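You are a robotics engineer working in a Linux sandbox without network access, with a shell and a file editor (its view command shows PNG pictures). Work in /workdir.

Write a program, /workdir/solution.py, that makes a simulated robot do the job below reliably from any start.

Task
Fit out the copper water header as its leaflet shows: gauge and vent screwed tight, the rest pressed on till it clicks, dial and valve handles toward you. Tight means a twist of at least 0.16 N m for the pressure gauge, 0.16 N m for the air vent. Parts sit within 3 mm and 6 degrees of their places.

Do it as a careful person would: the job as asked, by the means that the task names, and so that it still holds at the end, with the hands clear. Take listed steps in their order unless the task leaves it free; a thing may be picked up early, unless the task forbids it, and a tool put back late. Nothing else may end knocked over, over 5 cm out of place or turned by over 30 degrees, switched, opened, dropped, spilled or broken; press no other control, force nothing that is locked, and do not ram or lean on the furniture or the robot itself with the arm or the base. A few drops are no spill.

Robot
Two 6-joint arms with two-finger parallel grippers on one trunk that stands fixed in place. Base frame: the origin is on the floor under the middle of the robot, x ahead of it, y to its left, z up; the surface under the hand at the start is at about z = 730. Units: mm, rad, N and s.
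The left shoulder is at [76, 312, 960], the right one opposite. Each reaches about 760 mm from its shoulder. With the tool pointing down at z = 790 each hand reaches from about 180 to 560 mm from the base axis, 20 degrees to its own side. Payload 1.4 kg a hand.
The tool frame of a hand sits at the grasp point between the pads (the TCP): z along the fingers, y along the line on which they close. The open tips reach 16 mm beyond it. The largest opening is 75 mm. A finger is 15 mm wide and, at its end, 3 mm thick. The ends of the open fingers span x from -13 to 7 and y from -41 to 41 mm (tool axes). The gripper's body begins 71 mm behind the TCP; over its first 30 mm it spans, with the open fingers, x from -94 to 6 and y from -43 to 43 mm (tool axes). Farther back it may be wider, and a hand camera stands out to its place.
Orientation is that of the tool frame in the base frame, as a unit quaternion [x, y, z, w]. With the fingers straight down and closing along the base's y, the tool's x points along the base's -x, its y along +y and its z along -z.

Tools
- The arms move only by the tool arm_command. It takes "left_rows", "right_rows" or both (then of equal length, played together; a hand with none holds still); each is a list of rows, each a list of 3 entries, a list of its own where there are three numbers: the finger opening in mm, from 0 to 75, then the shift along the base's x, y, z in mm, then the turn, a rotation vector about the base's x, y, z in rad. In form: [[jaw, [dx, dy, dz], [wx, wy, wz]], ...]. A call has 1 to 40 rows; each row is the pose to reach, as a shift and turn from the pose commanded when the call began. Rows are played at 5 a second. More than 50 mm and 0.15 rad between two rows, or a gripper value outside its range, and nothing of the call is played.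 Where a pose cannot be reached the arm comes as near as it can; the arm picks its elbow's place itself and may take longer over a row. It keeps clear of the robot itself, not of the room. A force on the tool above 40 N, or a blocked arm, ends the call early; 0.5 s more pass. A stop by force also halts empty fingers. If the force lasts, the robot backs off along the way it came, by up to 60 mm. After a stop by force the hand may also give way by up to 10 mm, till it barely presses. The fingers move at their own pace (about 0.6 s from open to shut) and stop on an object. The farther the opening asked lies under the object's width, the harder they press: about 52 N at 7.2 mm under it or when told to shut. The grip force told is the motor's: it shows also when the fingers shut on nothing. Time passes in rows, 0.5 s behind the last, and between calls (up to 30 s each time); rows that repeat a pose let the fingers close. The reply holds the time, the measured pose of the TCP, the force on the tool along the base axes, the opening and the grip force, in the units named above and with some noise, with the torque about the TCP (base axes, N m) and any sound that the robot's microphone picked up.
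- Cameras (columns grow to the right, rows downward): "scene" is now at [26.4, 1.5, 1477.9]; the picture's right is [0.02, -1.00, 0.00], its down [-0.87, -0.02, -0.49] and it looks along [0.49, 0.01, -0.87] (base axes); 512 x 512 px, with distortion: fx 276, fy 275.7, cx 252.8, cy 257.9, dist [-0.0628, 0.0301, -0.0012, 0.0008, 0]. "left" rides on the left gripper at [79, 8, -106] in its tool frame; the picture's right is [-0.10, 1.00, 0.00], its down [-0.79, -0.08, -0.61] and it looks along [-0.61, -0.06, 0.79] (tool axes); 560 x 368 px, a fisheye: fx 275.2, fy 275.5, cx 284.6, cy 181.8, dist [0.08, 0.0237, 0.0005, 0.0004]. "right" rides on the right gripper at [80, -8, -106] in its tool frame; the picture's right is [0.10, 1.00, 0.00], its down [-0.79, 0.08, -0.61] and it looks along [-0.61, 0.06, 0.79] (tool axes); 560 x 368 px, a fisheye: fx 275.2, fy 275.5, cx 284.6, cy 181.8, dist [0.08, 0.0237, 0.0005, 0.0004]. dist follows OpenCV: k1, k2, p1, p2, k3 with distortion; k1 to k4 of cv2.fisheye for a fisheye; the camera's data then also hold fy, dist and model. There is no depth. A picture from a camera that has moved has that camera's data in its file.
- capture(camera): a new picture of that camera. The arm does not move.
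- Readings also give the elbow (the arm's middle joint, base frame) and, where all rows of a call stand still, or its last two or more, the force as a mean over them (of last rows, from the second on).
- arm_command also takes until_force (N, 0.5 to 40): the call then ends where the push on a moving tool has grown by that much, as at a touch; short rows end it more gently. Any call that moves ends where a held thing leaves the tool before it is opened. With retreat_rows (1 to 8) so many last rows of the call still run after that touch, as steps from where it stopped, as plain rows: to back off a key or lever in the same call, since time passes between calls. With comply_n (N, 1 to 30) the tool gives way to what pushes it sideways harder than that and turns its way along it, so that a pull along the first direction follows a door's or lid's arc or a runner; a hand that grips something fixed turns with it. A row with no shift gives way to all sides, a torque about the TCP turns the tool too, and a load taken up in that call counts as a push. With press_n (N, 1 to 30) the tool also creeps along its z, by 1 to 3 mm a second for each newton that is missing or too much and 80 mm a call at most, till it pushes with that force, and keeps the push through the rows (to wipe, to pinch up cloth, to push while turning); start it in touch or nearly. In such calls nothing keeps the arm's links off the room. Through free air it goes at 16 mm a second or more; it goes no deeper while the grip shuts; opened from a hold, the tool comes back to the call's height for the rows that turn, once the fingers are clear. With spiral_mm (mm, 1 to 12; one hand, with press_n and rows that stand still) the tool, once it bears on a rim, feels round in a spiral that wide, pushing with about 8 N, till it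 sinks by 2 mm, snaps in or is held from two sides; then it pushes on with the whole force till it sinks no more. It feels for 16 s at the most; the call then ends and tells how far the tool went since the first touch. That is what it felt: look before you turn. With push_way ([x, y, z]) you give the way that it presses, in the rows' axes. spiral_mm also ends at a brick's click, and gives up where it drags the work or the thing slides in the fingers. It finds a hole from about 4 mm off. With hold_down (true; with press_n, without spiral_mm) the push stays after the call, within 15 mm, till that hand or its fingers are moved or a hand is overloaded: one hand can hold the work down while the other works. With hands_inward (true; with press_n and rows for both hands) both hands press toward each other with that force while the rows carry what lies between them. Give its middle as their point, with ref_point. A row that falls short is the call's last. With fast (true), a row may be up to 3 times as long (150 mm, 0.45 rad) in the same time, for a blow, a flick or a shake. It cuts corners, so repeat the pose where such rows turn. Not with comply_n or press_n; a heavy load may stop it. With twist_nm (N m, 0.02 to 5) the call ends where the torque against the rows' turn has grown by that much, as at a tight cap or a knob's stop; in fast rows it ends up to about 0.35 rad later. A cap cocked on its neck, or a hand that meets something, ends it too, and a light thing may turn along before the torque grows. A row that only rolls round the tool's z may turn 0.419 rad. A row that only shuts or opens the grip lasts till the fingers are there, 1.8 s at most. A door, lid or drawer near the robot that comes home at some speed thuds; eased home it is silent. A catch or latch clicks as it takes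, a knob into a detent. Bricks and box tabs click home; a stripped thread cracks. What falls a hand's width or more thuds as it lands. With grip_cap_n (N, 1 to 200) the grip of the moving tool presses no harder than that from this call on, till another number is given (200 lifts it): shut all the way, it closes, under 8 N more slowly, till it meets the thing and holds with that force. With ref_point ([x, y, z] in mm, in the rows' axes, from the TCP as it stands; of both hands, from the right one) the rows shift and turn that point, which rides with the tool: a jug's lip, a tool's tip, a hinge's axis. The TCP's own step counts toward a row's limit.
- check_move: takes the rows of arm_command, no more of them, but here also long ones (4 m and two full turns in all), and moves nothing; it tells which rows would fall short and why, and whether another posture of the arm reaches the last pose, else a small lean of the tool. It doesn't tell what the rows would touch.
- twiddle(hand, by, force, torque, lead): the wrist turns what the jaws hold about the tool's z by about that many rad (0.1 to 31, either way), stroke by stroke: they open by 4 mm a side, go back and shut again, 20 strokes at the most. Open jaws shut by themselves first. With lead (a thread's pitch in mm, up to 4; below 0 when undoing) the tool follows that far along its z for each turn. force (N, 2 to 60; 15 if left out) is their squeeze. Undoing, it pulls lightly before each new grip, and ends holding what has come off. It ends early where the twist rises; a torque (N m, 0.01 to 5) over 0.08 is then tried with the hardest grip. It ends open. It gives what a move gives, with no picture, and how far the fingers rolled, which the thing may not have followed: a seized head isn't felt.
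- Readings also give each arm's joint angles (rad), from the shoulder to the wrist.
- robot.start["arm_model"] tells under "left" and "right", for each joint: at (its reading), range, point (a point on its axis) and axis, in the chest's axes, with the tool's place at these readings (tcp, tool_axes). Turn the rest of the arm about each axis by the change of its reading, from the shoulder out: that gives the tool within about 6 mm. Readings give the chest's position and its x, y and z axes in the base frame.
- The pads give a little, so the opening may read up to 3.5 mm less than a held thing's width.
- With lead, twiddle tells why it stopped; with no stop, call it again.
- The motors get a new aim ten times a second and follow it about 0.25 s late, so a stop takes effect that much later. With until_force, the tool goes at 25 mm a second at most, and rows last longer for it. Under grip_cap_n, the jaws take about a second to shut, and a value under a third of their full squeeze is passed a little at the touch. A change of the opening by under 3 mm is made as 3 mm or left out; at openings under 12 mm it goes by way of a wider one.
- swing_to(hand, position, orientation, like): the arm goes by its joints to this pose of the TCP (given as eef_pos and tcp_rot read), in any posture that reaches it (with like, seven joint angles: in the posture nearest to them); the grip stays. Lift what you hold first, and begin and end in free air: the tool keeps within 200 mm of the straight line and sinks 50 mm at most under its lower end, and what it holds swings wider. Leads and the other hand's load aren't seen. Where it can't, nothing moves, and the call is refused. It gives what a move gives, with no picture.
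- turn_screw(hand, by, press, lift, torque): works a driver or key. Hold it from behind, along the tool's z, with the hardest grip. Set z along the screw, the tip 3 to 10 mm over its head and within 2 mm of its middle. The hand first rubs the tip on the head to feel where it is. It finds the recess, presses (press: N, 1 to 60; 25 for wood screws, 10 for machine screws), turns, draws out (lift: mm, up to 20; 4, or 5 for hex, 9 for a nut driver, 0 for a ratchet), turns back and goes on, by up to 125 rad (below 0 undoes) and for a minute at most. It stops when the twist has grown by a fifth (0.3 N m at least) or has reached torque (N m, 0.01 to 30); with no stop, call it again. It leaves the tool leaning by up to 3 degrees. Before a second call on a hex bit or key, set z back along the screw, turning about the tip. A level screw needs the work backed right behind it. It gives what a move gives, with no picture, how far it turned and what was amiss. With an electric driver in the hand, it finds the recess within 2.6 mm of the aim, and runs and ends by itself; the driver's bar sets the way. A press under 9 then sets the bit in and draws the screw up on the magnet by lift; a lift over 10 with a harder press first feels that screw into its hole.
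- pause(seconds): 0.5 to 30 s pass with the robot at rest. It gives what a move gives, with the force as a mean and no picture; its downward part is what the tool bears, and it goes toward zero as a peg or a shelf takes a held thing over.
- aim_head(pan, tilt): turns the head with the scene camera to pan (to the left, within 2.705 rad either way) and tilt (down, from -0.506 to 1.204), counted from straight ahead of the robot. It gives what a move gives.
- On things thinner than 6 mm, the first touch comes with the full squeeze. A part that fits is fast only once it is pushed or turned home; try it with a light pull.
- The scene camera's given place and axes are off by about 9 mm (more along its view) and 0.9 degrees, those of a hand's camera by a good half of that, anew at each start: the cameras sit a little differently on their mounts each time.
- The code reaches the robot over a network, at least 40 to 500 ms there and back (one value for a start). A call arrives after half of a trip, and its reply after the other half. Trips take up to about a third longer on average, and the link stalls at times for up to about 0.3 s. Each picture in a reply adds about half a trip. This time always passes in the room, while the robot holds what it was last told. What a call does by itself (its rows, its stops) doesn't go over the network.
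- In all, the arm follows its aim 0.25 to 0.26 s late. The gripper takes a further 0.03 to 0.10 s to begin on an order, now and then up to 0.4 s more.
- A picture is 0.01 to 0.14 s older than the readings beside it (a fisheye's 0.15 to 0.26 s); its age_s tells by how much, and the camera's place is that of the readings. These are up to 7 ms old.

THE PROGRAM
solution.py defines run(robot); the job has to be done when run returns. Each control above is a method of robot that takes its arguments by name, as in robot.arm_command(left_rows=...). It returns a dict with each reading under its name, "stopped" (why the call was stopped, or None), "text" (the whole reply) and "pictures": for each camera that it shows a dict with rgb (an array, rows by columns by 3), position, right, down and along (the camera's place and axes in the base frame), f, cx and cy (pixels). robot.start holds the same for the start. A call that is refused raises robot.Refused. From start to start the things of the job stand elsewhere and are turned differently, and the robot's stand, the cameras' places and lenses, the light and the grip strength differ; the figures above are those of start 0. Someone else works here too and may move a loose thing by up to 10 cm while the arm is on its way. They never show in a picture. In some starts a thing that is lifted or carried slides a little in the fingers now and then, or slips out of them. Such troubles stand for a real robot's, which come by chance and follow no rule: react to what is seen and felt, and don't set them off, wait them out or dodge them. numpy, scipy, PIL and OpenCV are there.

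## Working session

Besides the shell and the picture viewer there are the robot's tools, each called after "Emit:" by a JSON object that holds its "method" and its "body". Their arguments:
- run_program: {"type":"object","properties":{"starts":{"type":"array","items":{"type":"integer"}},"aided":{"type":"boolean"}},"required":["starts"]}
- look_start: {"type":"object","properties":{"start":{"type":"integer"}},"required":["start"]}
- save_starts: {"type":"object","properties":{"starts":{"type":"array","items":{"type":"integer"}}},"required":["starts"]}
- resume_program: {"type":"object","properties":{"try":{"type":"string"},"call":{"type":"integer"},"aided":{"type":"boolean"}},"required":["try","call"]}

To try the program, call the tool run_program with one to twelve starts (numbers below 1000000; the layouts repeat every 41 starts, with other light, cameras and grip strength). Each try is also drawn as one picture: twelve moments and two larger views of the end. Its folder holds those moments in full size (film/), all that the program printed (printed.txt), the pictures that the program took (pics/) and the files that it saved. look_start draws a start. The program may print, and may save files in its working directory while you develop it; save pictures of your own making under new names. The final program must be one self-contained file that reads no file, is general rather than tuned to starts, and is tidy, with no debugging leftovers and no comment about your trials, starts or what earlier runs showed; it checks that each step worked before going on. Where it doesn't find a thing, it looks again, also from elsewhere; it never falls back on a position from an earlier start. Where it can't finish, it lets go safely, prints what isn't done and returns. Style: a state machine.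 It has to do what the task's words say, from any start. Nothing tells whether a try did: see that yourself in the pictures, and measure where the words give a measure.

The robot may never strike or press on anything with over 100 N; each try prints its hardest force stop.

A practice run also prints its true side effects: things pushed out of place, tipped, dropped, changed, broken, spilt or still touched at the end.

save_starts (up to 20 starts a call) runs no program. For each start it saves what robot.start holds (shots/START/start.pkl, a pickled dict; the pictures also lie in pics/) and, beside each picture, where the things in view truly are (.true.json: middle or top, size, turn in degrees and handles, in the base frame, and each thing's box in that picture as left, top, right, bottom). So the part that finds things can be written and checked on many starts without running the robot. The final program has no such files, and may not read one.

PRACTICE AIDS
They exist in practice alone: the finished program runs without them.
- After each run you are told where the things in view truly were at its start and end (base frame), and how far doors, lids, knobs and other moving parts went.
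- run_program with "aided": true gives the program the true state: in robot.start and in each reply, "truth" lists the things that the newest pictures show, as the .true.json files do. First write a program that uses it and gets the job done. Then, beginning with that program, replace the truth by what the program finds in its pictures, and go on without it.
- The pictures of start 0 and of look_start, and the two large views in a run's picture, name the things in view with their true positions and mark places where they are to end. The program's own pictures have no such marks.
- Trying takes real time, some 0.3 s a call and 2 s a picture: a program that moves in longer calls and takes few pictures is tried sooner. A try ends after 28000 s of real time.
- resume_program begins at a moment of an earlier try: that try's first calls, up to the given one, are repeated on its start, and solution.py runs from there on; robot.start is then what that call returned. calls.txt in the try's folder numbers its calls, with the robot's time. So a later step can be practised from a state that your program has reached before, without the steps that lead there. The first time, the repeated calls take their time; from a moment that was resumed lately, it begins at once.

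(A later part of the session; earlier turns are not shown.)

```bash
cd /workdir; cat t/collect.py; cat lab2.py; cat train2.py
```

```text
def run(robot):
    J=begin(robot);R=J.world.robot;W=J.world;rng=np.random.default_rng(int(abs(robot.start['left_eef_pos'][0])*10))
    J.orient();mark(J,'SURVEY',True);truth={}
    for p,T in zip(W.parts[-4:],RACK_HOLES[::-1]): p.pose=W.header.pose@T;p.spread=spread_of(1,DEG);p.fitted=p.seated=True
    W.confirm=lambda *a:None
    def note():
        for t in R.truth or []: truth[t['name'],round(t['centre'][0]/25)*('cap' in t['name'])]=t
    note()
    for s,g in SIGN.items(): W.look_at(apply(W.header.pose,[0,g*60,15]),(),(s,));note()
    N={'pressure gauge':4,'white valve':3,'white pipe':2,'air vent':1,'stop cap':1};H=inv(W.header.pose)
    for t in sorted(truth.values(),key=lambda t:apply(H,t['centre'])[1]):
        used=[]
        for k in range(N.get(t['name'],1 if 'valve' in t['name'] else 0)):
            try: used+=[v.eye for v in W.look_at(np.array(t['centre'])+rng.normal(size=3)*[25,25,0],used,distance=rng.uniform(170,290),frontal=rng.random()<.35)]
            except Trouble as e: print(e);return
    mark(J,'END')
"""lab2.py RUN... : label the hand pictures of aided runs -> data/RUN_n.npy"""
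from mklab import *
def key(t): return (t['name'],tuple(t['centre']),t['tilt'],t['yaw'])
def midof(t): return np.array([5,0,32.] if 'valve' in t['name'] else [0,0,t['size'][2]/2])
def cands(t):
    c=np.array(t['centre']);Fix=spin(EZ,-np.pi/2)
    if t['tilt']==0: return (pose(c)@spin(EZ,t['yaw']*DEG)@Fix@pose(-midof(t)))[None]
    ro=np.arange(0,360,3.)*DEG;R=spin(EY,t['tilt']*DEG)@spin(EZ,ro);R=spin(EZ,t['yaw']*DEG-heading(R[:,:3,0]))@R
    if t['tilt']>75 and t['tilt']<105:
        a,r=grid(circle(60),circle(24 if t['name'].split()[-1] in('valve','gauge') else 1));R=np.vstack([R,spin(EZ,a)@spin(EY,t['tilt']*DEG)@spin(EZ,r)])
    return pose(c)@R@Fix@pose(-midof(t))
class NV(View):
    def __init__(s,p,T,riders):
        s.lens=Lens(p);s.pose=T;s.riders=riders;S=material_shares(p['rgb']).astype(np.int16);hs=(hsv_shares(p['rgb'])*255).astype(np.int16)
        S[...,BLACK]+=S[...,ROBOT];S[...,ROBOT]=0;S[...,WHITE]=np.maximum(S[...,WHITE],hs[...,WHITE]*.6);s.shares=np.clip(S,0,255).astype(np.uint8);s.expect([])
def good(v,scene,th):
    _,_,px,n,lb=v.contour(scene,[th]);o,w=v.edges(px,n,lb,2);k=w>.3
    return ((np.abs(o[k])<.8).sum()+1)/(k.sum()+2),k.sum(),len(px)
def main(run,show_=False):
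    rd=rundir(run);name=os.path.basename(rd);st=int(rd.split('start')[1]);L=reclog(run);H=header_from_truth(start_truth(st));K=[k for k in looks(L) if k['view'] is not None and k['side']!='scene']
    known={};fits={};prev=None;t0=time.time();n=0;ims=[];bad=0
    for t in start_truth(st):
        if is_part(t): known[t['name'],sum(k[0]==t['name'] for k in known)]=t
    for k in K:
        tr=[t for t in k['e']['reply'].get('truth') or [] if is_part(t)];used=set()
        for t in sorted(tr,key=lambda t:min([np.linalg.norm(np.array(t['centre'])-u['centre']) for kk,u in known.items() if kk[0]==t['name']]+[1e9])):
            ks=[kk for kk in known if kk[0]==t['name'] and kk not in used]
            kk=min(ks,key=lambda kk:np.linalg.norm(np.array(t['centre'])-known[kk]['centre'])) if ks else (t['name'],1);known[kk]=t;used.add(kk)
        S=k['after'];D=H@inv(S['header']);C=D@k['view'];h=S['hands'][k['side']];hr=h['rest']
        sig=(C,hr['width'],h['part'])
        if prev and prev[2]==sig[2] and abs(prev[1]-sig[1])<4 and np.linalg.norm(prev[0][:3,3]-C[:3,3])<9 and np.linalg.norm(rotvec_of(inv(prev[0])@C))<4*DEG: continue
        prev=sig
        if only and not only[0]<=k['n']<=only[1]: continue
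        p=pic_of(k['e']);v=RawView(p,C,spread_of(1.5,.5*DEG),h['fingers'][0][:3,3]);v.riders=[Thing(finger_shape(round(hr['width'],1)),h['fingers'][0])]
        m=np.zeros(p['rgb'].shape[:2],np.uint8);m[275:,100:460]=1;v.mask=m;nv=None
        hdr=Thing(HEADER,H,FIRM);things=[];info=[]
        for kk,t in known.items():
            if not v.lens.inside(v.pixels(np.array(t['centre'],float)),-90) or np.linalg.norm(t['centre']-v.eye)>900: continue
            shape=shape_of(t['name']);f=fits.get(key(t));dist=np.linalg.norm(t['centre']-v.eye)
            if f and (f[1]>.7 and f[2]<1.6*dist or kk not in used): T=f[0];new=False
            else:
                T=cands(t);new=True
                own=[D@d['pose'] for d in S['parts'] if d['pose'] is not None and t['name'] in d['name']]
                own=[P for P in own if np.linalg.norm(apply(P,midof(t))-t['centre'])<3 and abs(angle_between(P[:3,2],EZ)/DEG-t['tilt'])<3]
                if len(T)>1:
                    nv=nv or NV(p,C,v.riders);T=np.vstack([T,*[P[None] for P in own+([f[0]] if f else [])]]);s=nv.match(shape,T,3.5,1);s[len(s)-len(own)-bool(f):]*=1.03 if len(own)+bool(f) else 1;T=T[s.argmax()]
                else: T=T[0]
            th=Thing(shape,T,spread_of(.8,(1 if t['tilt']==0 else 3)*DEG) if new else spread_of(.3,.5*DEG));things.append(th);info.append((kk,t,new,dist))
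        scene=[hdr,Thing(TIMBER,H)]+things
        near=[th for th,i in zip(things,info) if i[0] in used and (i[2] or i[3]<260)]
        refine([v],scene,[v]+near,(4,3,2,2))
        g=good(v,scene,hdr);gs=[good(v,scene,th) for th in things]
        tot=sum(a[0]*a[1] for a in gs+[g])/(sum(a[1] for a in gs+[g])+1)
        if g[1]>60 and g[0]<.55 or tot<.55: bad+=1;print(' skip',k['n'],'%.2f %.2f'%(g[0],tot));continue
        for th,(kk,t,new,dist),a in zip(things,info,gs):
            if new and a[1]>25 and a[0]>fits.get(key(t),(0,0,0))[1]-.1: fits[key(t)]=(th.pose,a[0],dist)
        lab=labels(p['rgb'],v,scene,H,D@S['leaflet'],[(s,S['hands'][s]['rest']['q']) for s in SIGN],k['side'],things)
        for th,(kk,t,new,dist),a in zip(things,info,gs):
            if a[1]>15 and a[0]<.55 or kk not in used and dist<400:
                q=np.vstack([v.pixels(apply(th.pose,th.shape.surface(6)[0]))]).astype(np.int32);mm=np.zeros(m.shape,np.uint8);cv2.fillConvexPoly(mm,cv2.convexHull(np.clip(q,-500,1500)),1)
                lab[(cv2.dilate(mm,np.ones((15,15)))>0)&((lab[...,0]!=ROBOT)|(a[0]<.55))]=(ANY,ANY,255)
        d=np.dstack([p['rgb'],lab]);n+=1
        if show_: ims.append(show(d)[::-1,::-1])
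        else: np.save(f'data/{name}_{k["n"]}.npy',d)
    print(name,n,'of',len(K),'bad',bad,'%.0fs'%(time.time()-t0),flush=True)
    if show_: montage(ims[:8],2,'l',False)
only=None
if sys.argv[1]=='show': only=int(sys.argv[3]),int(sys.argv[4]);main(sys.argv[2],True)
else:
    for r in sys.argv[1:]: main(r)
"""train2.py MINUTES LR PROCS [init.pkl] out.pkl ; HOLD=a,b holds runs out"""
from amx import *
import cv2,glob,os,sys,time,pickle,multiprocessing as mp
cv2.setNumThreads(0)
OTHER,WOOD,PAPER,ROBOT,COPPER,BRASS,BLACK,RED,BLUE,WHITE,BORE=range(11)
SETS=[[i] for i in range(11)]+[[COPPER],[WHITE],[OTHER,WOOD],[OTHER,PAPER],list(range(11)),[OTHER,WOOD,PAPER],[OTHER,ROBOT],[OTHER,WOOD,PAPER,ROBOT],[OTHER,WOOD,PAPER,BRASS,RED,BLUE,WHITE,BLACK,BORE]]
SET=np.zeros((20,11),f32)
for i,s in enumerate(SETS): SET[i,s]=1
C=192;E=lambda k,d:float(os.environ.get(k,d))
CW=np.array([.07,.05,.05,.07,.10,.15,.16,.06,.06,.18,.05,.01,.005]);CW/=CW.sum()
FT=np.array([[.5,.5,.5,-7],[3,-3,0,-.5],[0,2,-2,-.5]],f32)
KIT=np.array([i if ROBOT<=i<13 else 0 for i in range(256)],np.uint8);KER=np.ones((5,5),np.uint8)
BORDER=np.zeros((C,C),f32);BORDER[5:-5,5:-5]=1/C**2;NOISE=np.random.default_rng(0).standard_normal((2*C,2*C,3),f32);NOISE[:C]=(NOISE[:C]+NOISE[:C,:,:1])*.7
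def spots(m,rng):
    m=m[::3,::3];cnt=np.bincount(m.ravel(),minlength=13);return {c:(cnt[c]**.25,3*np.argwhere(m==c)[rng.integers(cnt[c],size=8)]) for c in range(13) if cnt[c]>1}
def cut(D,q):
    q=np.clip(q-C//2,-8,np.array(D.shape[:2])-C+8);lo=np.maximum(-q,0);hi=np.maximum(q+C-D.shape[:2],0)
    return cv2.copyMakeBorder(D[q[0]+lo[0]:q[0]+C,q[1]+lo[1]:q[1]+C],lo[0],hi[0],lo[1],hi[1],cv2.BORDER_REPLICATE)
def field(rng,n): return cv2.resize(rng.standard_normal((n,n),f32),(C,C),interpolation=cv2.INTER_CUBIC)
GAINED=[[WHITE,12],[WHITE,12],[BLACK],[BRASS],[OTHER,13,14,17],[WOOD,13],[ROBOT],[COPPER,11,RED,BLUE],[PAPER]]
def augment(d,rng):
    r=rng.random(12);g=rng.normal(size=12)
    if r[0]<.25: d=cv2.transpose(d)
    if r[1]<.2: d=cv2.flip(d,0)
    if r[2]<.5: d=cv2.flip(d,1)
    ch=cv2.split(d);rgb=cv2.merge(ch[:3])
    if r[3]<.1: return rgb.astype(f32),ch[3:]
    lut=110*(np.arange(256)[:,None]/110)**np.exp(g[0]*.12)*np.exp(g[1]*.25+g[2]*.05*np.array([1,0,-1.3])+g[3:6]*.025)+g[6]*2
    x=cv2.LUT(rgb,lut.astype(f32)[None]);s=np.exp(g[7]*.11);x=cv2.transform(x,(s*np.eye(3)+(1-s)/3).astype(f32));gain=None
    if r[4]<.35:
        t=np.zeros(256,f32);t[GAINED[rng.integers(len(GAINED))]]=np.exp(g[8]*.25)-1;b=cv2.LUT(ch[4],t);gain=cv2.GaussianBlur(b+(cv2.LUT(ch[3],t)-b)*(ch[5]*f32(1/255)),(0,0),.7)+1
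    if r[5]<.35:
        m=np.clip((field(rng,rng.integers(3,8))+f32(g[9]*.5))*f32(np.exp(rng.uniform(-.5,2.5))),0,1)*f32(-rng.uniform(.15,.65))+1;gain=m if gain is None else gain*m
    if gain is not None: x=x*cv2.merge([gain]*3)
    if r[6]<.3: x=cv2.GaussianBlur(x,(0,0),rng.uniform(.4,.95))
    elif r[6]<.4: a=rng.uniform(.2,.7);x=cv2.addWeighted(x,1+a,cv2.GaussianBlur(x,(0,0),1),-a,0)
    if r[7]<.45: i,j=rng.integers(C,size=2);x=cv2.scaleAdd(NOISE[i:i+C,j:j+C],rng.uniform(.7,5),x)
    return np.clip(x,0,255),ch[3:]
def weights(lab): kit=cv2.LUT(lab[0],KIT);return BORDER*(1+2*(cv2.dilate(kit,KER)!=cv2.erode(kit,KER)).view(np.uint8)+(kit>ROBOT))
FR=np.arange(256)/255;ENT=(-FR*np.log(FR+1e-9)-(1-FR)*np.log(1-FR+1e-9)).astype(f32);T6=(np.arange(256)*64).astype(u16)
def feed(N,x,lab):
    n=C//2;x=bf(cv2.transform(cv2.log(x+f32(10)),FT)).reshape(n,2,n,6).view('V12')[...,0];t=N.x.img[...,:12].view('V12');t[...,0]=x[:,0];t[...,1]=x[:,1]
    w=weights(lab);a=w*(lab[2]*f32(1/255))
    for dst,src,dt in((N.sets,np.left_shift(cv2.merge(lab[:2]),6,dtype=u16),'u8'),(N.wts,cv2.merge([a,w-a]),'V16')):
        dst=dst.base_rows if hasattr(dst,'base_rows') else np.lib.stride_tricks.as_strided(dst,(n,2,n,4),dst.strides[:3]+dst.strides[4:]).view(dt)[...,0];src=src.reshape(n,2,n,4).view(dt)[...,0];dst[:,0]=src[:,0];dst[:,1]=src[:,1]
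    N.forward();return w
def lossmap(N,w,lab): return -(N.wts*np.log(N.prob+1e-12)).sum(-1).reshape(C,C)-w*ENT[lab[2]]
def valset(files,n=500):
    rng=np.random.default_rng(1);out=[]
    for f in rng.choice(files,n):
        D=np.load(f);S=spots(D[...,3],rng);cs=list(S);p=CW[cs]*[S[c][0] for c in cs];out.append(cut(D,S[rng.choice(cs,p=p/p.sum())][1][0]+rng.integers(-60,61,2)))
    return out
def report(maps,V):
    t=sum(np.bincount(np.minimum(d[...,3],13).ravel(),m.ravel(),14) for m,d in zip(maps,V))/len(V);return '%.4f ['%t.sum()+' '.join('%.0f'%(1e4*a) for a in t)+']'
def validate(N,v,V):
    N.load(v);return report((lossmap(N,feed(N,d[...,:3].astype(f32),l:=cv2.split(d)[3:]),l) for d in V),V)
def ortho(G):
    X=G.T if G.shape[0]>G.shape[1] else G;X=X/(np.linalg.norm(X)+1e-12);A=X@X.T;Q=I=np.eye(len(A),dtype=f32)
    for _ in range(5): P=3.4445*I+A@(2.0315*A-4.775*I);Q=P@Q;A=P@A@P
    X=Q@X;return X.T if G.shape[0]>G.shape[1] else X
def work(rank,shared,minutes,lr,files,held,out):
    rng=np.random.default_rng(rank+int(time.time()));v=np.frombuffer(shared,f32);N=Net(C,SET);P=split(v);m=np.zeros(NP,f32);u=0*m;U=split(u);S=[0*b for W,b in P];t0=last=time.time();n=0;L=[]
    def load(): D=np.load(files[rng.integers(len(files))]);return D,spots(D[...,3],rng)
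    V=valset(held) if held and not rank else None;K=96;pool=[load() for _ in range(K)];A=np.array([[p[1].get(c,(0,))[0] for c in range(13)] for p in pool]);B=int(E('B',8));wd=E('WD',.03);t0=time.time()
    while (x:=(time.time()-t0)/60/minutes)<1:
        N.load(v)
        for k in range(B):
            if k%4==0: i=rng.integers(K);pool[i]=load();A[i]=[pool[i][1].get(c,(0,))[0] for c in range(13)]
            c=np.searchsorted(np.cumsum(CW),rng.random()*.9999);c=c if A[:,c].any() else BRASS;cum=np.cumsum(A[:,c]);D,sp=pool[np.searchsorted(cum,rng.uniform(1e-6,cum[-1]))]
            im,lab=augment(cut(D,sp[c][1][rng.integers(8)]+rng.integers(-66,67,2)),rng);w=feed(N,im,lab);N.backward()
        if n%4==0: L.append(lossmap(N,w,lab).sum())
        g=N.gradient();nrm=np.linalg.norm(g)
        if not np.isfinite(nrm): continue
        n+=1;avg=nrm if n==1 else .98*avg+.02*min(nrm,2*avg);g*=min(1,2*avg/nrm)/avg;m*=.93;m+=g;np.multiply(m,f32(.93),out=u);u+=g;a=lr*min(n/100,1)*min(1,(1-x)/.8+.005)
        for (W,b),(uW,ub),s in zip(P,U,S):
            G=uW.reshape(-1,len(b));W*=f32(1-a*wd);W-=(ortho(G)*f32(a*.2*max(G.shape)**.5)).reshape(W.shape);s+=.01*(ub*ub-s);b-=f32(a*.4)*ub/(np.sqrt(s/(1-.99**n))+1e-10)
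        if rank==0 and time.time()-last>max(60,minutes*3): print(n,'%.2f %.4f'%(x,np.mean(L)),validate(N,v,V) if V else '',flush=True);L=[];last=time.time();pickle.dump(v.copy(),open(out,'wb'))
    if V: print(n,'end',validate(N,v,V),'rms',np.round([W.std() for W,b in P],2))
def lists():
    files=sorted(glob.glob('data/*.npy'));H=os.environ.get('HOLD','none').split(',');held=[f for f in files if any(h+'_' in f for h in H)];return sorted(set(files)-set(held)),held
if __name__=='__main__':
    minutes,lr,procs=float(sys.argv[1]),float(sys.argv[2]),int(sys.argv[3]);out=sys.argv[-1];files,held=lists();shared=mp.RawArray('f',NP);v=np.frombuffer(shared,f32)
    v[:]=pickle.load(open(sys.argv[4],'rb')) if len(sys.argv)>5 else init(np.random.default_rng(0));print(len(files),len(held),flush=True)
    ps=[mp.Process(target=work,args=(r,shared,minutes,lr,files,held,out)) for r in range(procs)]
    for p in ps: p.start()
    for p in ps: p.join()
    pickle.dump(v.copy(),open(out,'wb'))
```

Emit:
{"method": "run_program", "body": {"starts": [217,218,219,220,221,222,223,224,225,226,227,228], "aided": true}}

```text
start 217: the program ran to its end; ended at 106 s after 40 calls; force stops 0; side effects: none; picture: runs/047_start217/film.png
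truly, at the start (base frame, mm): red valve middle [517.0, 213.0, 743.0], turned 26.0 degrees; red pipe middle [465.0, 265.0, 781.0], turned 90.0 degrees; blue valve middle [575.0, -86.0, 741.0], turned 20.0 degrees; blue pipe middle [365.0, 265.0, 781.0], turned 90.0 degrees; white valve middle [286.0, -354.0, 741.0], turned 128.0 degrees; white pipe middle [415.0, 265.0, 781.0], turned 90.0 degrees; orange valve middle [553.0, 82.0, 741.0], turned 150.0 degrees; orange pipe middle [515.0, 265.0, 781.0], turned 90.0 degrees; stop cap middle [313.0, 164.0, 745.0], turned -84.0 degrees; stop cap middle [383.0, 111.0, 745.0], turned -117.0 degrees; pressure gauge middle [280.0, -250.0, 741.0], turned -162.0 degrees; air vent middle [361.0, -230.0, 746.0], turned -110.0 degrees; thumb nut middle [355.0, 385.0, 737.0], turned 90.0 degrees; thumb nut middle [425.0, 385.0, 737.0], turned 90.0 degrees; red crank middle [535.0, 378.0, 745.0], turned -90.0 degrees; clear cover middle [320.0, 558.0, 746.0], turned -90.0 degrees
truly, at the end (base frame, mm): red valve middle [517.0, 213.0, 743.0], turned 26.0 degrees; red pipe middle [465.0, 265.0, 781.0], turned 90.0 degrees; blue valve middle [575.0, -86.0, 741.0], turned 20.0 degrees; blue pipe middle [365.0, 265.0, 781.0], turned 90.0 degrees; white valve middle [286.0, -354.0, 741.0], turned 128.0 degrees; white pipe middle [415.0, 265.0, 781.0], turned 90.0 degrees; orange valve middle [553.0, 82.0, 741.0], turned 150.0 degrees; orange pipe middle [515.0, 265.0, 781.0], turned 90.0 degrees; stop cap middle [313.0, 164.0, 745.0], turned -84.0 degrees; stop cap middle [383.0, 111.0, 745.0], turned -117.0 degrees; pressure gauge middle [280.0, -250.0, 741.0], turned -162.0 degrees; air vent middle [361.0, -230.0, 746.0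], turned -110.0 degrees; thumb nut middle [425.0, 385.0, 737.0], turned 90.0 degrees; thumb nut middle [355.0, 385.0, 737.0], turned 90.0 degrees; red crank middle [535.0, 378.0, 745.0], turned -90.0 degrees; green gear middle [570.0, 495.0, 760.0], turned -50.0 degrees
[40] END t=106 real=171 cpu=15 pics=18

start 218: the program ran to its end; ended at 91 s after 37 calls; force stops 0; side effects: none; picture: runs/047_start218/film.png
truly, at the start (base frame, mm): red valve middle [343.0, -20.0, 741.0], turned 162.0 degrees; red pipe middle [415.0, 215.0, 781.0], turned 90.0 degrees; blue valve middle [483.0, 66.0, 741.0], turned 124.0 degrees; blue pipe middle [315.0, 215.0, 781.0], turned 90.0 degrees; white valve middle [286.0, -207.0, 741.0], turned 114.0 degrees; white pipe middle [365.0, 215.0, 781.0], turned 90.0 degrees; orange valve middle [465.0, -5.0, 742.0], turned -175.0 degrees; orange pipe middle [465.0, 215.0, 781.0], turned 90.0 degrees; stop cap middle [485.0, -113.0, 745.0], turned -152.0 degrees; stop cap middle [486.0, -307.0, 745.0], turned -71.0 degrees; pressure gauge middle [255.0, -37.0, 741.0], turned 158.0 degrees; air vent middle [260.0, -397.0, 746.0], turned -108.0 degrees; thumb nut middle [305.0, 335.0, 737.0], turned 90.0 degrees; thumb nut middle [375.0, 335.0, 737.0], turned 90.0 degrees; red crank middle [485.0, 328.0, 745.0], turned -90.0 degrees; leaflet middle [675.0, 32.0, 863.0], turned -79.0 degrees
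truly, at the end (base frame, mm): red valve middle [343.0, -20.0, 741.0], turned 162.0 degrees; red pipe middle [415.0, 215.0, 781.0], turned 90.0 degrees; blue valve middle [483.0, 66.0, 741.0], turned 124.0 degrees; blue pipe middle [315.0, 215.0, 781.0], turned 90.0 degrees; white valve middle [286.0, -207.0, 741.0], turned 114.0 degrees; white pipe middle [365.0, 215.0, 781.0], turned 90.0 degrees; orange valve middle [465.0, -5.0, 742.0], turned -175.0 degrees; orange pipe middle [465.0, 215.0, 781.0], turned 90.0 degrees; stop cap middle [485.0, -113.0, 745.0], turned -152.0 degrees; stop cap middle [486.0, -307.0, 745.0], turned -71.0 degrees; pressure gauge middle [255.0, -37.0, 741.0], turned 158.0 degrees; air vent middle [260.0, -397.0, 746.0], turned -108.0 degrees; red crank middle [485.0, 328.0, 745.0], turned -90.0 degrees; thumb nut middle [375.0, 335.0, 737.0], turned 90.0 degrees; thumb nut middle [305.0, 335.0, 737.0], turned 90.0 degrees; green gear middle [520.0, 445.0, 760.0], turned -50.0 degrees
[37] END t=90 real=151 cpu=15 pics=16

start 219: the program ran to its end; ended at 105 s after 43 calls; force stops 0; side effects: none; picture: runs/047_start219/film.png
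truly, at the start (base frame, mm): red valve middle [338.0, 60.0, 741.0], turned -159.0 degrees; red pipe middle [415.0, 265.0, 781.0], turned 90.0 degrees; blue valve middle [251.0, 95.0, 741.0], turned -132.0 degrees; blue pipe middle [315.0, 265.0, 781.0], turned 90.0 degrees; white valve middle [555.0, -161.0, 741.0], turned 38.0 degrees; white pipe middle [365.0, 265.0, 781.0], turned 90.0 degrees; orange valve middle [438.0, 338.0, 741.0], turned 7.0 degrees; orange pipe middle [465.0, 265.0, 781.0], turned 90.0 degrees; stop cap middle [551.0, 140.0, 745.0], turned 32.0 degrees; stop cap middle [240.0, -118.0, 745.0], turned 120.0 degrees; pressure gauge middle [226.0, -77.0, 749.0], turned -20.0 degrees; air vent middle [294.0, -204.0, 746.0], turned 119.0 degrees; thumb nut middle [305.0, 385.0, 737.0], turned 90.0 degrees; thumb nut middle [375.0, 385.0, 737.0], turned 90.0 degrees; red crank middle [485.0, 377.0, 745.0], turned -90.0 degrees; clear cover middle [270.0, 557.0, 746.0], turned -90.0 degrees
truly, at the end (base frame, mm): red valve middle [338.0, 60.0, 741.0], turned -159.0 degrees; red pipe middle [415.0, 265.0, 781.0], turned 90.0 degrees; blue valve middle [251.0, 95.0, 741.0], turned -132.0 degrees; blue pipe middle [315.0, 265.0, 781.0], turned 90.0 degrees; white valve middle [555.0, -161.0, 741.0], turned 38.0 degrees; white pipe middle [365.0, 265.0, 781.0], turned 90.0 degrees; orange valve middle [438.0, 338.0, 741.0], turned 7.0 degrees; orange pipe middle [465.0, 265.0, 781.0], turned 90.0 degrees; stop cap middle [551.0, 140.0, 745.0], turned 32.0 degrees; stop cap middle [240.0, -118.0, 745.0], turned 120.0 degrees; pressure gauge middle [226.0, -77.0, 749.0], turned -20.0 degrees; air vent middle [294.0, -204.0, 746.0], turned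 119.0 degrees; thumb nut middle [375.0, 385.0, 737.0], turned 90.0 degrees; red crank middle [485.0, 377.0, 745.0], turned -90.0 degrees; thumb nut middle [305.0, 385.0, 737.0], turned 90.0 degrees; turntable base middle [385.0, 557.0, 758.0], turned -90.0 degrees
[43] END t=105 real=181 cpu=18 pics=19

start 220: the program ran to its end; ended at 101 s after 41 calls; force stops 0; side effects: none; picture: runs/047_start220/film.png
truly, at the start (base frame, mm): red valve middle [360.0, -374.0, 741.0], turned -20.0 degrees; red pipe middle [515.0, 215.0, 781.0], turned 90.0 degrees; blue valve middle [569.0, 0.0, 741.0], turned 160.0 degrees; blue pipe middle [415.0, 215.0, 781.0], turned 90.0 degrees; white valve middle [604.0, -312.0, 741.0], turned 180.0 degrees; white pipe middle [465.0, 215.0, 781.0], turned 90.0 degrees; orange valve middle [361.0, -272.0, 741.0], turned -80.0 degrees; orange pipe middle [565.0, 215.0, 781.0], turned 90.0 degrees; stop cap middle [600.0, 132.0, 745.0], turned -123.0 degrees; stop cap middle [370.0, 120.0, 745.0], turned 132.0 degrees; pressure gauge middle [460.0, -72.0, 748.0], turned 159.0 degrees; air vent middle [317.0, -146.0, 746.0], turned -173.0 degrees; clear cover middle [370.0, 507.0, 746.0], turned -90.0 degrees; thumb nut middle [405.0, 335.0, 737.0], turned 90.0 degrees; thumb nut middle [475.0, 335.0, 737.0], turned 90.0 degrees; turntable base middle [485.0, 507.0, 758.0], turned -90.0 degrees
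truly, at the end (base frame, mm): red valve middle [360.0, -374.0, 741.0], turned -20.0 degrees; red pipe middle [515.0, 215.0, 781.0], turned 90.0 degrees; blue valve middle [569.0, 0.0, 741.0], turned 160.0 degrees; blue pipe middle [415.0, 215.0, 781.0], turned 90.0 degrees; white valve middle [604.0, -312.0, 741.0], turned 180.0 degrees; white pipe middle [465.0, 215.0, 781.0], turned 90.0 degrees; orange valve middle [361.0, -272.0, 741.0], turned -80.0 degrees; orange pipe middle [565.0, 215.0, 781.0], turned 90.0 degrees; stop cap middle [600.0, 132.0, 745.0], turned -123.0 degrees; stop cap middle [370.0, 120.0, 745.0], turned 132.0 degrees; pressure gauge middle [460.0, -72.0, 748.0], turned 159.0 degrees; air vent middle [317.0, -146.0, 746.0], turned -173.0 degrees; thumb nut middle [475.0, 335.0, 737.0], turned 90.0 degrees; red crank middle [585.0, 327.0, 745.0], turned -90.0 degrees; thumb nut middle [405.0, 335.0, 737.0], turned 90.0 degrees; green gear middle [620.0, 445.0, 760.0], turned -50.0 degrees
[41] END t=101 real=160 cpu=14 pics=18

start 221: the program ran to its end; ended at 117 s after 40 calls; force stops 0; side effects: none; picture: runs/047_start221/film.png
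truly, at the start (base frame, mm): red valve middle [556.0, -12.0, 741.0], turned -153.0 degrees; red pipe middle [415.0, 315.0, 781.0], turned 90.0 degrees; blue valve middle [549.0, 95.0, 741.0], turned -80.0 degrees; blue pipe middle [315.0, 315.0, 781.0], turned 90.0 degrees; white valve middle [228.0, 279.0, 741.0], turned 4.0 degrees; white pipe middle [365.0, 315.0, 781.0], turned 90.0 degrees; orange valve middle [336.0, 68.0, 741.0], turned -12.0 degrees; orange pipe middle [465.0, 315.0, 781.0], turned 90.0 degrees; stop cap middle [475.0, -20.0, 745.0], turned 153.0 degrees; stop cap middle [575.0, -190.0, 745.0], turned 166.0 degrees; pressure gauge middle [238.0, -176.0, 741.0], turned 2.0 degrees; air vent middle [266.0, -73.0, 746.0], turned -2.0 degrees; thumb nut middle [305.0, 435.0, 737.0], turned 90.0 degrees; thumb nut middle [375.0, 435.0, 737.0], turned 90.0 degrees; red crank middle [485.0, 428.0, 745.0], turned -90.0 degrees
truly, at the end (base frame, mm): red valve middle [556.0, -12.0, 741.0], turned -153.0 degrees; red pipe middle [415.0, 315.0, 781.0], turned 90.0 degrees; blue valve middle [549.0, 95.0, 741.0], turned -80.0 degrees; blue pipe middle [315.0, 315.0, 781.0], turned 90.0 degrees; white valve middle [228.0, 279.0, 741.0], turned 4.0 degrees; white pipe middle [365.0, 315.0, 781.0], turned 90.0 degrees; orange valve middle [336.0, 68.0, 741.0], turned -12.0 degrees; orange pipe middle [465.0, 315.0, 781.0], turned 90.0 degrees; stop cap middle [475.0, -20.0, 745.0], turned 153.0 degrees; stop cap middle [575.0, -190.0, 745.0], turned 166.0 degrees; pressure gauge middle [238.0, -176.0, 741.0], turned 2.0 degrees; air vent middle [266.0, -73.0, 746.0], turned -2.0 degrees; thumb nut middle [305.0, 435.0, 737.0], turned 90.0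 degrees; thumb nut middle [375.0, 435.0, 737.0], turned 90.0 degrees; red crank middle [485.0, 428.0, 745.0], turned -90.0 degrees; clear cover middle [270.0, 608.0, 746.0], turned -90.0 degrees
[40] END t=116 real=176 cpu=16 pics=18

start 222: the program ran to its end; ended at 102 s after 41 calls; force stops 0; side effects: none; picture: runs/047_start222/film.png
truly, at the start (base frame, mm): red valve middle [622.0, -87.0, 741.0], turned -29.0 degrees; red pipe middle [515.0, 215.0, 781.0], turned 90.0 degrees; blue valve middle [350.0, -14.0, 741.0], turned -36.0 degrees; blue pipe middle [415.0, 215.0, 781.0], turned 90.0 degrees; white valve middle [361.0, -232.0, 741.0], turned 178.0 degrees; white pipe middle [465.0, 215.0, 781.0], turned 90.0 degrees; orange valve middle [382.0, -133.0, 741.0], turned 97.0 degrees; orange pipe middle [565.0, 215.0, 781.0], turned 90.0 degrees; stop cap middle [333.0, 112.0, 745.0], turned -118.0 degrees; stop cap middle [680.0, -363.0, 745.0], turned -3.0 degrees; pressure gauge middle [626.0, -299.0, 741.0], turned -109.0 degrees; air vent middle [604.0, -16.0, 746.0], turned 76.0 degrees; clear cover middle [370.0, 508.0, 746.0], turned -90.0 degrees; thumb nut middle [405.0, 335.0, 737.0], turned 90.0 degrees; thumb nut middle [475.0, 335.0, 737.0], turned 90.0 degrees; turntable base middle [485.0, 508.0, 758.0], turned -90.0 degrees
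truly, at the end (base frame, mm): red valve middle [622.0, -87.0, 741.0], turned -29.0 degrees; red pipe middle [515.0, 215.0, 781.0], turned 90.0 degrees; blue valve middle [350.0, -14.0, 741.0], turned -36.0 degrees; blue pipe middle [415.0, 215.0, 781.0], turned 90.0 degrees; white valve middle [361.0, -232.0, 741.0], turned 178.0 degrees; white pipe middle [465.0, 215.0, 781.0], turned 90.0 degrees; orange valve middle [382.0, -133.0, 741.0], turned 97.0 degrees; orange pipe middle [565.0, 215.0, 781.0], turned 90.0 degrees; stop cap middle [333.0, 112.0, 745.0], turned -118.0 degrees; stop cap middle [680.0, -363.0, 745.0], turned -3.0 degrees; pressure gauge middle [626.0, -299.0, 741.0], turned -109.0 degrees; air vent middle [604.0, -16.0, 746.0], turned 76.0 degrees; thumb nut middle [405.0, 335.0, 737.0], turned 90.0 degrees; thumb nut middle [475.0, 335.0, 737.0], turned 90.0 degrees; red crank middle [585.0, 328.0, 745.0], turned -90.0 degrees; clear cover middle [370.0, 508.0, 746.0], turned -90.0 degrees
[41] END t=102 real=163 cpu=16 pics=18

start 223: the program ran to its end; ended at 146 s after 45 calls; force stops 0; side effects: none; picture: runs/047_start223/film.png
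truly, at the start (base frame, mm): red valve middle [365.0, -321.0, 741.0], turned -175.0 degrees; red pipe middle [515.0, 165.0, 781.0], turned 90.0 degrees; blue valve middle [591.0, 121.0, 743.0], turned 58.0 degrees; blue pipe middle [415.0, 165.0, 781.0], turned 90.0 degrees; white valve middle [354.0, 17.0, 741.0], turned 80.0 degrees; white pipe middle [465.0, 165.0, 781.0], turned 90.0 degrees; orange valve middle [435.0, 47.0, 741.0], turned -136.0 degrees; orange pipe middle [565.0, 165.0, 781.0], turned 90.0 degrees; stop cap middle [439.0, -101.0, 745.0], turned -121.0 degrees; stop cap middle [383.0, -78.0, 745.0], turned -39.0 degrees; pressure gauge middle [585.0, -171.0, 741.0], turned 78.0 degrees; air vent middle [625.0, -431.0, 746.0], turned 1.0 degrees; clear cover middle [370.0, 457.0, 746.0], turned -90.0 degrees; thumb nut middle [405.0, 285.0, 737.0], turned 90.0 degrees; turntable base middle [485.0, 457.0, 758.0], turned -90.0 degrees; thumb nut middle [475.0, 285.0, 737.0], turned 90.0 degrees
truly, at the end (base frame, mm): red valve middle [365.0, -321.0, 741.0], turned -175.0 degrees; red pipe middle [515.0, 165.0, 781.0], turned 90.0 degrees; blue valve middle [591.0, 121.0, 743.0], turned 58.0 degrees; blue pipe middle [415.0, 165.0, 781.0], turned 90.0 degrees; white valve middle [354.0, 17.0, 741.0], turned 80.0 degrees; white pipe middle [465.0, 165.0, 781.0], turned 90.0 degrees; orange valve middle [435.0, 47.0, 741.0], turned -136.0 degrees; orange pipe middle [565.0, 165.0, 781.0], turned 90.0 degrees; stop cap middle [439.0, -101.0, 745.0], turned -121.0 degrees; stop cap middle [383.0, -78.0, 745.0], turned -39.0 degrees; pressure gauge middle [585.0, -171.0, 741.0], turned 78.0 degrees; air vent middle [625.0, -431.0, 746.0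], turned 1.0 degrees; thumb nut middle [405.0, 285.0, 737.0], turned 90.0 degrees; thumb nut middle [475.0, 285.0, 737.0], turned 90.0 degrees; red crank middle [585.0, 277.0, 745.0], turned -90.0 degrees; green gear middle [620.0, 395.0, 760.0], turned -50.0 degrees
[45] END t=145 real=199 cpu=16 pics=19

start 224: the program ran to its end; ended at 97 s after 40 calls; force stops 0; side effects: none; picture: runs/047_start224/film.png
truly, at the start (base frame, mm): red valve middle [345.0, 136.0, 741.0], turned 71.0 degrees; red pipe middle [515.0, 215.0, 781.0], turned 90.0 degrees; blue valve middle [423.0, 3.0, 741.0], turned 40.0 degrees; blue pipe middle [415.0, 215.0, 781.0], turned 90.0 degrees; white valve middle [377.0, -186.0, 741.0], turned 54.0 degrees; white pipe middle [465.0, 215.0, 781.0], turned 90.0 degrees; orange valve middle [363.0, -96.0, 741.0], turned -12.0 degrees; orange pipe middle [565.0, 215.0, 781.0], turned 90.0 degrees; stop cap middle [453.0, -103.0, 745.0], turned 86.0 degrees; stop cap middle [373.0, -269.0, 745.0], turned -133.0 degrees; pressure gauge middle [625.0, -281.0, 741.0], turned 132.0 degrees; air vent middle [593.0, -184.0, 746.0], turned -80.0 degrees; clear cover middle [370.0, 507.0, 746.0], turned -90.0 degrees; thumb nut middle [405.0, 335.0, 737.0], turned 90.0 degrees; turntable base middle [485.0, 507.0, 758.0], turned -90.0 degrees; thumb nut middle [475.0, 335.0, 737.0], turned 90.0 degrees
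truly, at the end (base frame, mm): red valve middle [345.0, 136.0, 741.0], turned 71.0 degrees; red pipe middle [515.0, 215.0, 781.0], turned 90.0 degrees; blue valve middle [423.0, 3.0, 741.0], turned 40.0 degrees; blue pipe middle [415.0, 215.0, 781.0], turned 90.0 degrees; white valve middle [377.0, -186.0, 741.0], turned 54.0 degrees; white pipe middle [465.0, 215.0, 781.0], turned 90.0 degrees; orange valve middle [363.0, -96.0, 741.0], turned -12.0 degrees; orange pipe middle [565.0, 215.0, 781.0], turned 90.0 degrees; stop cap middle [453.0, -103.0, 745.0], turned 86.0 degrees; stop cap middle [373.0, -269.0, 745.0], turned -133.0 degrees; pressure gauge middle [625.0, -281.0, 741.0], turned 132.0 degrees; air vent middle [593.0, -184.0, 746.0], turned -80.0 degrees; thumb nut middle [475.0, 335.0, 737.0], turned 90.0 degrees; thumb nut middle [405.0, 335.0, 737.0], turned 90.0 degrees; red crank middle [585.0, 327.0, 745.0], turned -90.0 degrees; green gear middle [620.0, 445.0, 760.0], turned -50.0 degrees
[40] END t=97 real=165 cpu=16 pics=18

start 225: the program ran to its end; ended at 116 s after 43 calls; force stops 0; side effects: none; picture: runs/047_start225/film.png
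truly, at the start (base frame, mm): red valve middle [343.0, -125.0, 741.0], turned 8.0 degrees; red pipe middle [465.0, 265.0, 781.0], turned 90.0 degrees; blue valve middle [306.0, 192.0, 741.0], turned 59.0 degrees; blue pipe middle [365.0, 265.0, 781.0], turned 90.0 degrees; white valve middle [305.0, 1.0, 741.0], turned -60.0 degrees; white pipe middle [415.0, 265.0, 781.0], turned 90.0 degrees; orange valve middle [573.0, 143.0, 741.0], turned 137.0 degrees; orange pipe middle [515.0, 265.0, 781.0], turned 90.0 degrees; stop cap middle [370.0, 14.0, 745.0], turned 170.0 degrees; stop cap middle [553.0, -53.0, 745.0], turned -54.0 degrees; pressure gauge middle [512.0, -238.0, 746.0], turned -37.0 degrees; air vent middle [581.0, -227.0, 746.0], turned 22.0 degrees; clear cover middle [320.0, 557.0, 746.0], turned -90.0 degrees; thumb nut middle [355.0, 385.0, 737.0], turned 90.0 degrees; thumb nut middle [425.0, 385.0, 737.0], turned 90.0 degrees; turntable base middle [435.0, 557.0, 758.0], turned -90.0 degrees
truly, at the end (base frame, mm): red valve middle [343.0, -125.0, 741.0], turned 8.0 degrees; red pipe middle [465.0, 265.0, 781.0], turned 90.0 degrees; blue valve middle [306.0, 192.0, 741.0], turned 59.0 degrees; blue pipe middle [365.0, 265.0, 781.0], turned 90.0 degrees; white valve middle [305.0, 1.0, 741.0], turned -60.0 degrees; white pipe middle [415.0, 265.0, 781.0], turned 90.0 degrees; orange valve middle [573.0, 143.0, 741.0], turned 137.0 degrees; orange pipe middle [515.0, 265.0, 781.0], turned 90.0 degrees; stop cap middle [370.0, 14.0, 745.0], turned 170.0 degrees; stop cap middle [553.0, -53.0, 745.0], turned -54.0 degrees; pressure gauge middle [512.0, -238.0, 746.0], turned -37.0 degrees; air vent middle [581.0, -227.0, 746.0], turned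 22.0 degrees; thumb nut middle [355.0, 385.0, 737.0], turned 90.0 degrees; thumb nut middle [425.0, 385.0, 737.0], turned 90.0 degrees; red crank middle [535.0, 377.0, 745.0], turned -90.0 degrees; clear cover middle [320.0, 557.0, 746.0], turned -90.0 degrees
[43] END t=116 real=174 cpu=16 pics=18

start 226: the program ran to its end; ended at 98 s after 41 calls; force stops 0; side effects: none; picture: runs/047_start226/film.png
truly, at the start (base frame, mm): red valve middle [426.0, -475.0, 741.0], turned -114.0 degrees; red pipe middle [481.0, -247.0, 781.0], turned 45.0 degrees; blue valve middle [302.0, -325.0, 741.0], turned 151.0 degrees; blue pipe middle [410.0, -177.0, 781.0], turned 45.0 degrees; white valve middle [468.0, -365.0, 741.0], turned 121.0 degrees; white pipe middle [445.0, -212.0, 781.0], turned 45.0 degrees; orange valve middle [331.0, -179.0, 741.0], turned 58.0 degrees; orange pipe middle [516.0, -283.0, 781.0], turned 45.0 degrees; stop cap middle [368.0, -515.0, 745.0], turned -82.0 degrees; stop cap middle [232.0, -371.0, 745.0], turned -120.0 degrees; pressure gauge middle [244.0, -518.0, 779.0], turned -167.0 degrees; air vent middle [299.0, -545.0, 746.0], turned -87.0 degrees; thumb nut middle [488.0, -85.0, 737.0], turned 45.0 degrees; thumb nut middle [537.0, -134.0, 737.0], turned 45.0 degrees; clear cover middle [585.0, 62.0, 746.0], turned -135.0 degrees; leaflet middle [507.0, -625.0, 863.0], turned -134.0 degrees
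truly, at the end (base frame, mm): red valve middle [426.0, -475.0, 741.0], turned -114.0 degrees; red pipe middle [481.0, -247.0, 781.0], turned 45.0 degrees; blue valve middle [302.0, -325.0, 741.0], turned 151.0 degrees; blue pipe middle [410.0, -177.0, 781.0], turned 45.0 degrees; white valve middle [468.0, -365.0, 741.0], turned 121.0 degrees; white pipe middle [445.0, -212.0, 781.0], turned 45.0 degrees; orange valve middle [331.0, -179.0, 741.0], turned 58.0 degrees; orange pipe middle [516.0, -283.0, 781.0], turned 45.0 degrees; stop cap middle [368.0, -515.0, 745.0], turned -82.0 degrees; stop cap middle [232.0, -371.0, 745.0], turned -120.0 degrees; pressure gauge middle [244.0, -518.0, 779.0], turned -167.0 degrees; air vent middle [299.0, -545.0, 746.0], turned -87.0 degrees; thumb nut middle [537.0, -134.0, 737.0], turned 45.0 degrees; red crank middle [610.0, -217.0, 745.0], turned -135.0 degrees; thumb nut middle [488.0, -85.0, 737.0], turned 45.0 degrees; green gear middle [718.0, -159.0, 760.0], turned -95.0 degrees
[41] END t=98 real=162 cpu=16 pics=18

start 227: the program ran to its end; ended at 100 s after 41 calls; force stops 0; side effects: none; picture: runs/047_start227/film.png
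truly, at the start (base frame, mm): red valve middle [373.0, 158.0, 741.0], turned -139.0 degrees; red pipe middle [515.0, 265.0, 781.0], turned 90.0 degrees; blue valve middle [416.0, -20.0, 741.0], turned -15.0 degrees; blue pipe middle [415.0, 265.0, 781.0], turned 90.0 degrees; white valve middle [616.0, -168.0, 741.0], turned 122.0 degrees; white pipe middle [465.0, 265.0, 781.0], turned 90.0 degrees; orange valve middle [418.0, -228.0, 741.0], turned -61.0 degrees; orange pipe middle [565.0, 265.0, 781.0], turned 90.0 degrees; stop cap middle [441.0, 122.0, 745.0], turned -85.0 degrees; stop cap middle [383.0, 60.0, 745.0], turned 76.0 degrees; pressure gauge middle [372.0, -65.0, 741.0], turned -133.0 degrees; air vent middle [336.0, -226.0, 746.0], turned 131.0 degrees; clear cover middle [370.0, 558.0, 746.0], turned -90.0 degrees; thumb nut middle [405.0, 385.0, 737.0], turned 90.0 degrees; turntable base middle [485.0, 558.0, 758.0], turned -90.0 degrees; thumb nut middle [475.0, 385.0, 737.0], turned 90.0 degrees
truly, at the end (base frame, mm): red valve middle [373.0, 158.0, 741.0], turned -139.0 degrees; red pipe middle [515.0, 265.0, 781.0], turned 90.0 degrees; blue valve middle [416.0, -20.0, 741.0], turned -15.0 degrees; blue pipe middle [415.0, 265.0, 781.0], turned 90.0 degrees; white valve middle [616.0, -168.0, 741.0], turned 122.0 degrees; white pipe middle [465.0, 265.0, 781.0], turned 90.0 degrees; orange valve middle [418.0, -228.0, 741.0], turned -61.0 degrees; orange pipe middle [565.0, 265.0, 781.0], turned 90.0 degrees; stop cap middle [441.0, 122.0, 745.0], turned -85.0 degrees; stop cap middle [383.0, 60.0, 745.0], turned 76.0 degrees; pressure gauge middle [372.0, -65.0, 741.0], turned -133.0 degrees; air vent middle [336.0, -226.0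, 746.0], turned 131.0 degrees; thumb nut middle [475.0, 385.0, 737.0], turned 90.0 degrees; red crank middle [585.0, 378.0, 745.0], turned -90.0 degrees; thumb nut middle [405.0, 385.0, 737.0], turned 90.0 degrees; green gear middle [620.0, 495.0, 760.0], turned -50.0 degrees
[41] END t=100 real=167 cpu=17 pics=18

start 228: the program ran to its end; ended at 116 s after 45 calls; force stops 0; side effects: none; picture: runs/047_start228/film.png
truly, at the start (base frame, mm): red valve middle [476.0, 81.0, 741.0], turned 75.0 degrees; red pipe middle [365.0, 265.0, 781.0], turned 90.0 degrees; blue valve middle [505.0, 280.0, 741.0], turned 140.0 degrees; blue pipe middle [265.0, 265.0, 781.0], turned 90.0 degrees; white valve middle [404.0, -208.0, 762.0], turned -105.0 degrees; white pipe middle [315.0, 265.0, 781.0], turned 90.0 degrees; orange valve middle [475.0, -7.0, 741.0], turned -93.0 degrees; orange pipe middle [415.0, 265.0, 781.0], turned 90.0 degrees; stop cap middle [182.0, 98.0, 745.0], turned -27.0 degrees; stop cap middle [235.0, 25.0, 745.0], turned -165.0 degrees; pressure gauge middle [228.0, -244.0, 741.0], turned -131.0 degrees; air vent middle [455.0, -108.0, 746.0], turned -46.0 degrees; thumb nut middle [325.0, 385.0, 737.0], turned 90.0 degrees; thumb nut middle [255.0, 385.0, 737.0], turned 90.0 degrees; red crank middle [435.0, 378.0, 745.0], turned -90.0 degrees; green gear middle [470.0, 495.0, 760.0], turned -50.0 degrees
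truly, at the end (base frame, mm): red valve middle [476.0, 81.0, 741.0], turned 75.0 degrees; red pipe middle [365.0, 265.0, 781.0], turned 90.0 degrees; blue valve middle [505.0, 280.0, 741.0], turned 140.0 degrees; blue pipe middle [265.0, 265.0, 781.0], turned 90.0 degrees; white valve middle [404.0, -208.0, 762.0], turned -105.0 degrees; white pipe middle [315.0, 265.0, 781.0], turned 90.0 degrees; orange valve middle [475.0, -7.0, 741.0], turned -93.0 degrees; orange pipe middle [415.0, 265.0, 781.0], turned 90.0 degrees; stop cap middle [182.0, 98.0, 745.0], turned -27.0 degrees; stop cap middle [235.0, 25.0, 745.0], turned -165.0 degrees; pressure gauge middle [228.0, -244.0, 741.0], turned -131.0 degrees; air vent middle [455.0, -108.0, 746.0], turned -46.0 degrees; red crank middle [435.0, 378.0, 745.0], turned -90.0 degrees; thumb nut middle [325.0, 385.0, 737.0], turned 90.0 degrees; green gear middle [470.0, 495.0, 760.0], turned -50.0 degrees; leaflet middle [675.0, -48.0, 863.0], turned -93.0 degrees
[45] END t=116 real=185 cpu=16 pics=18
```

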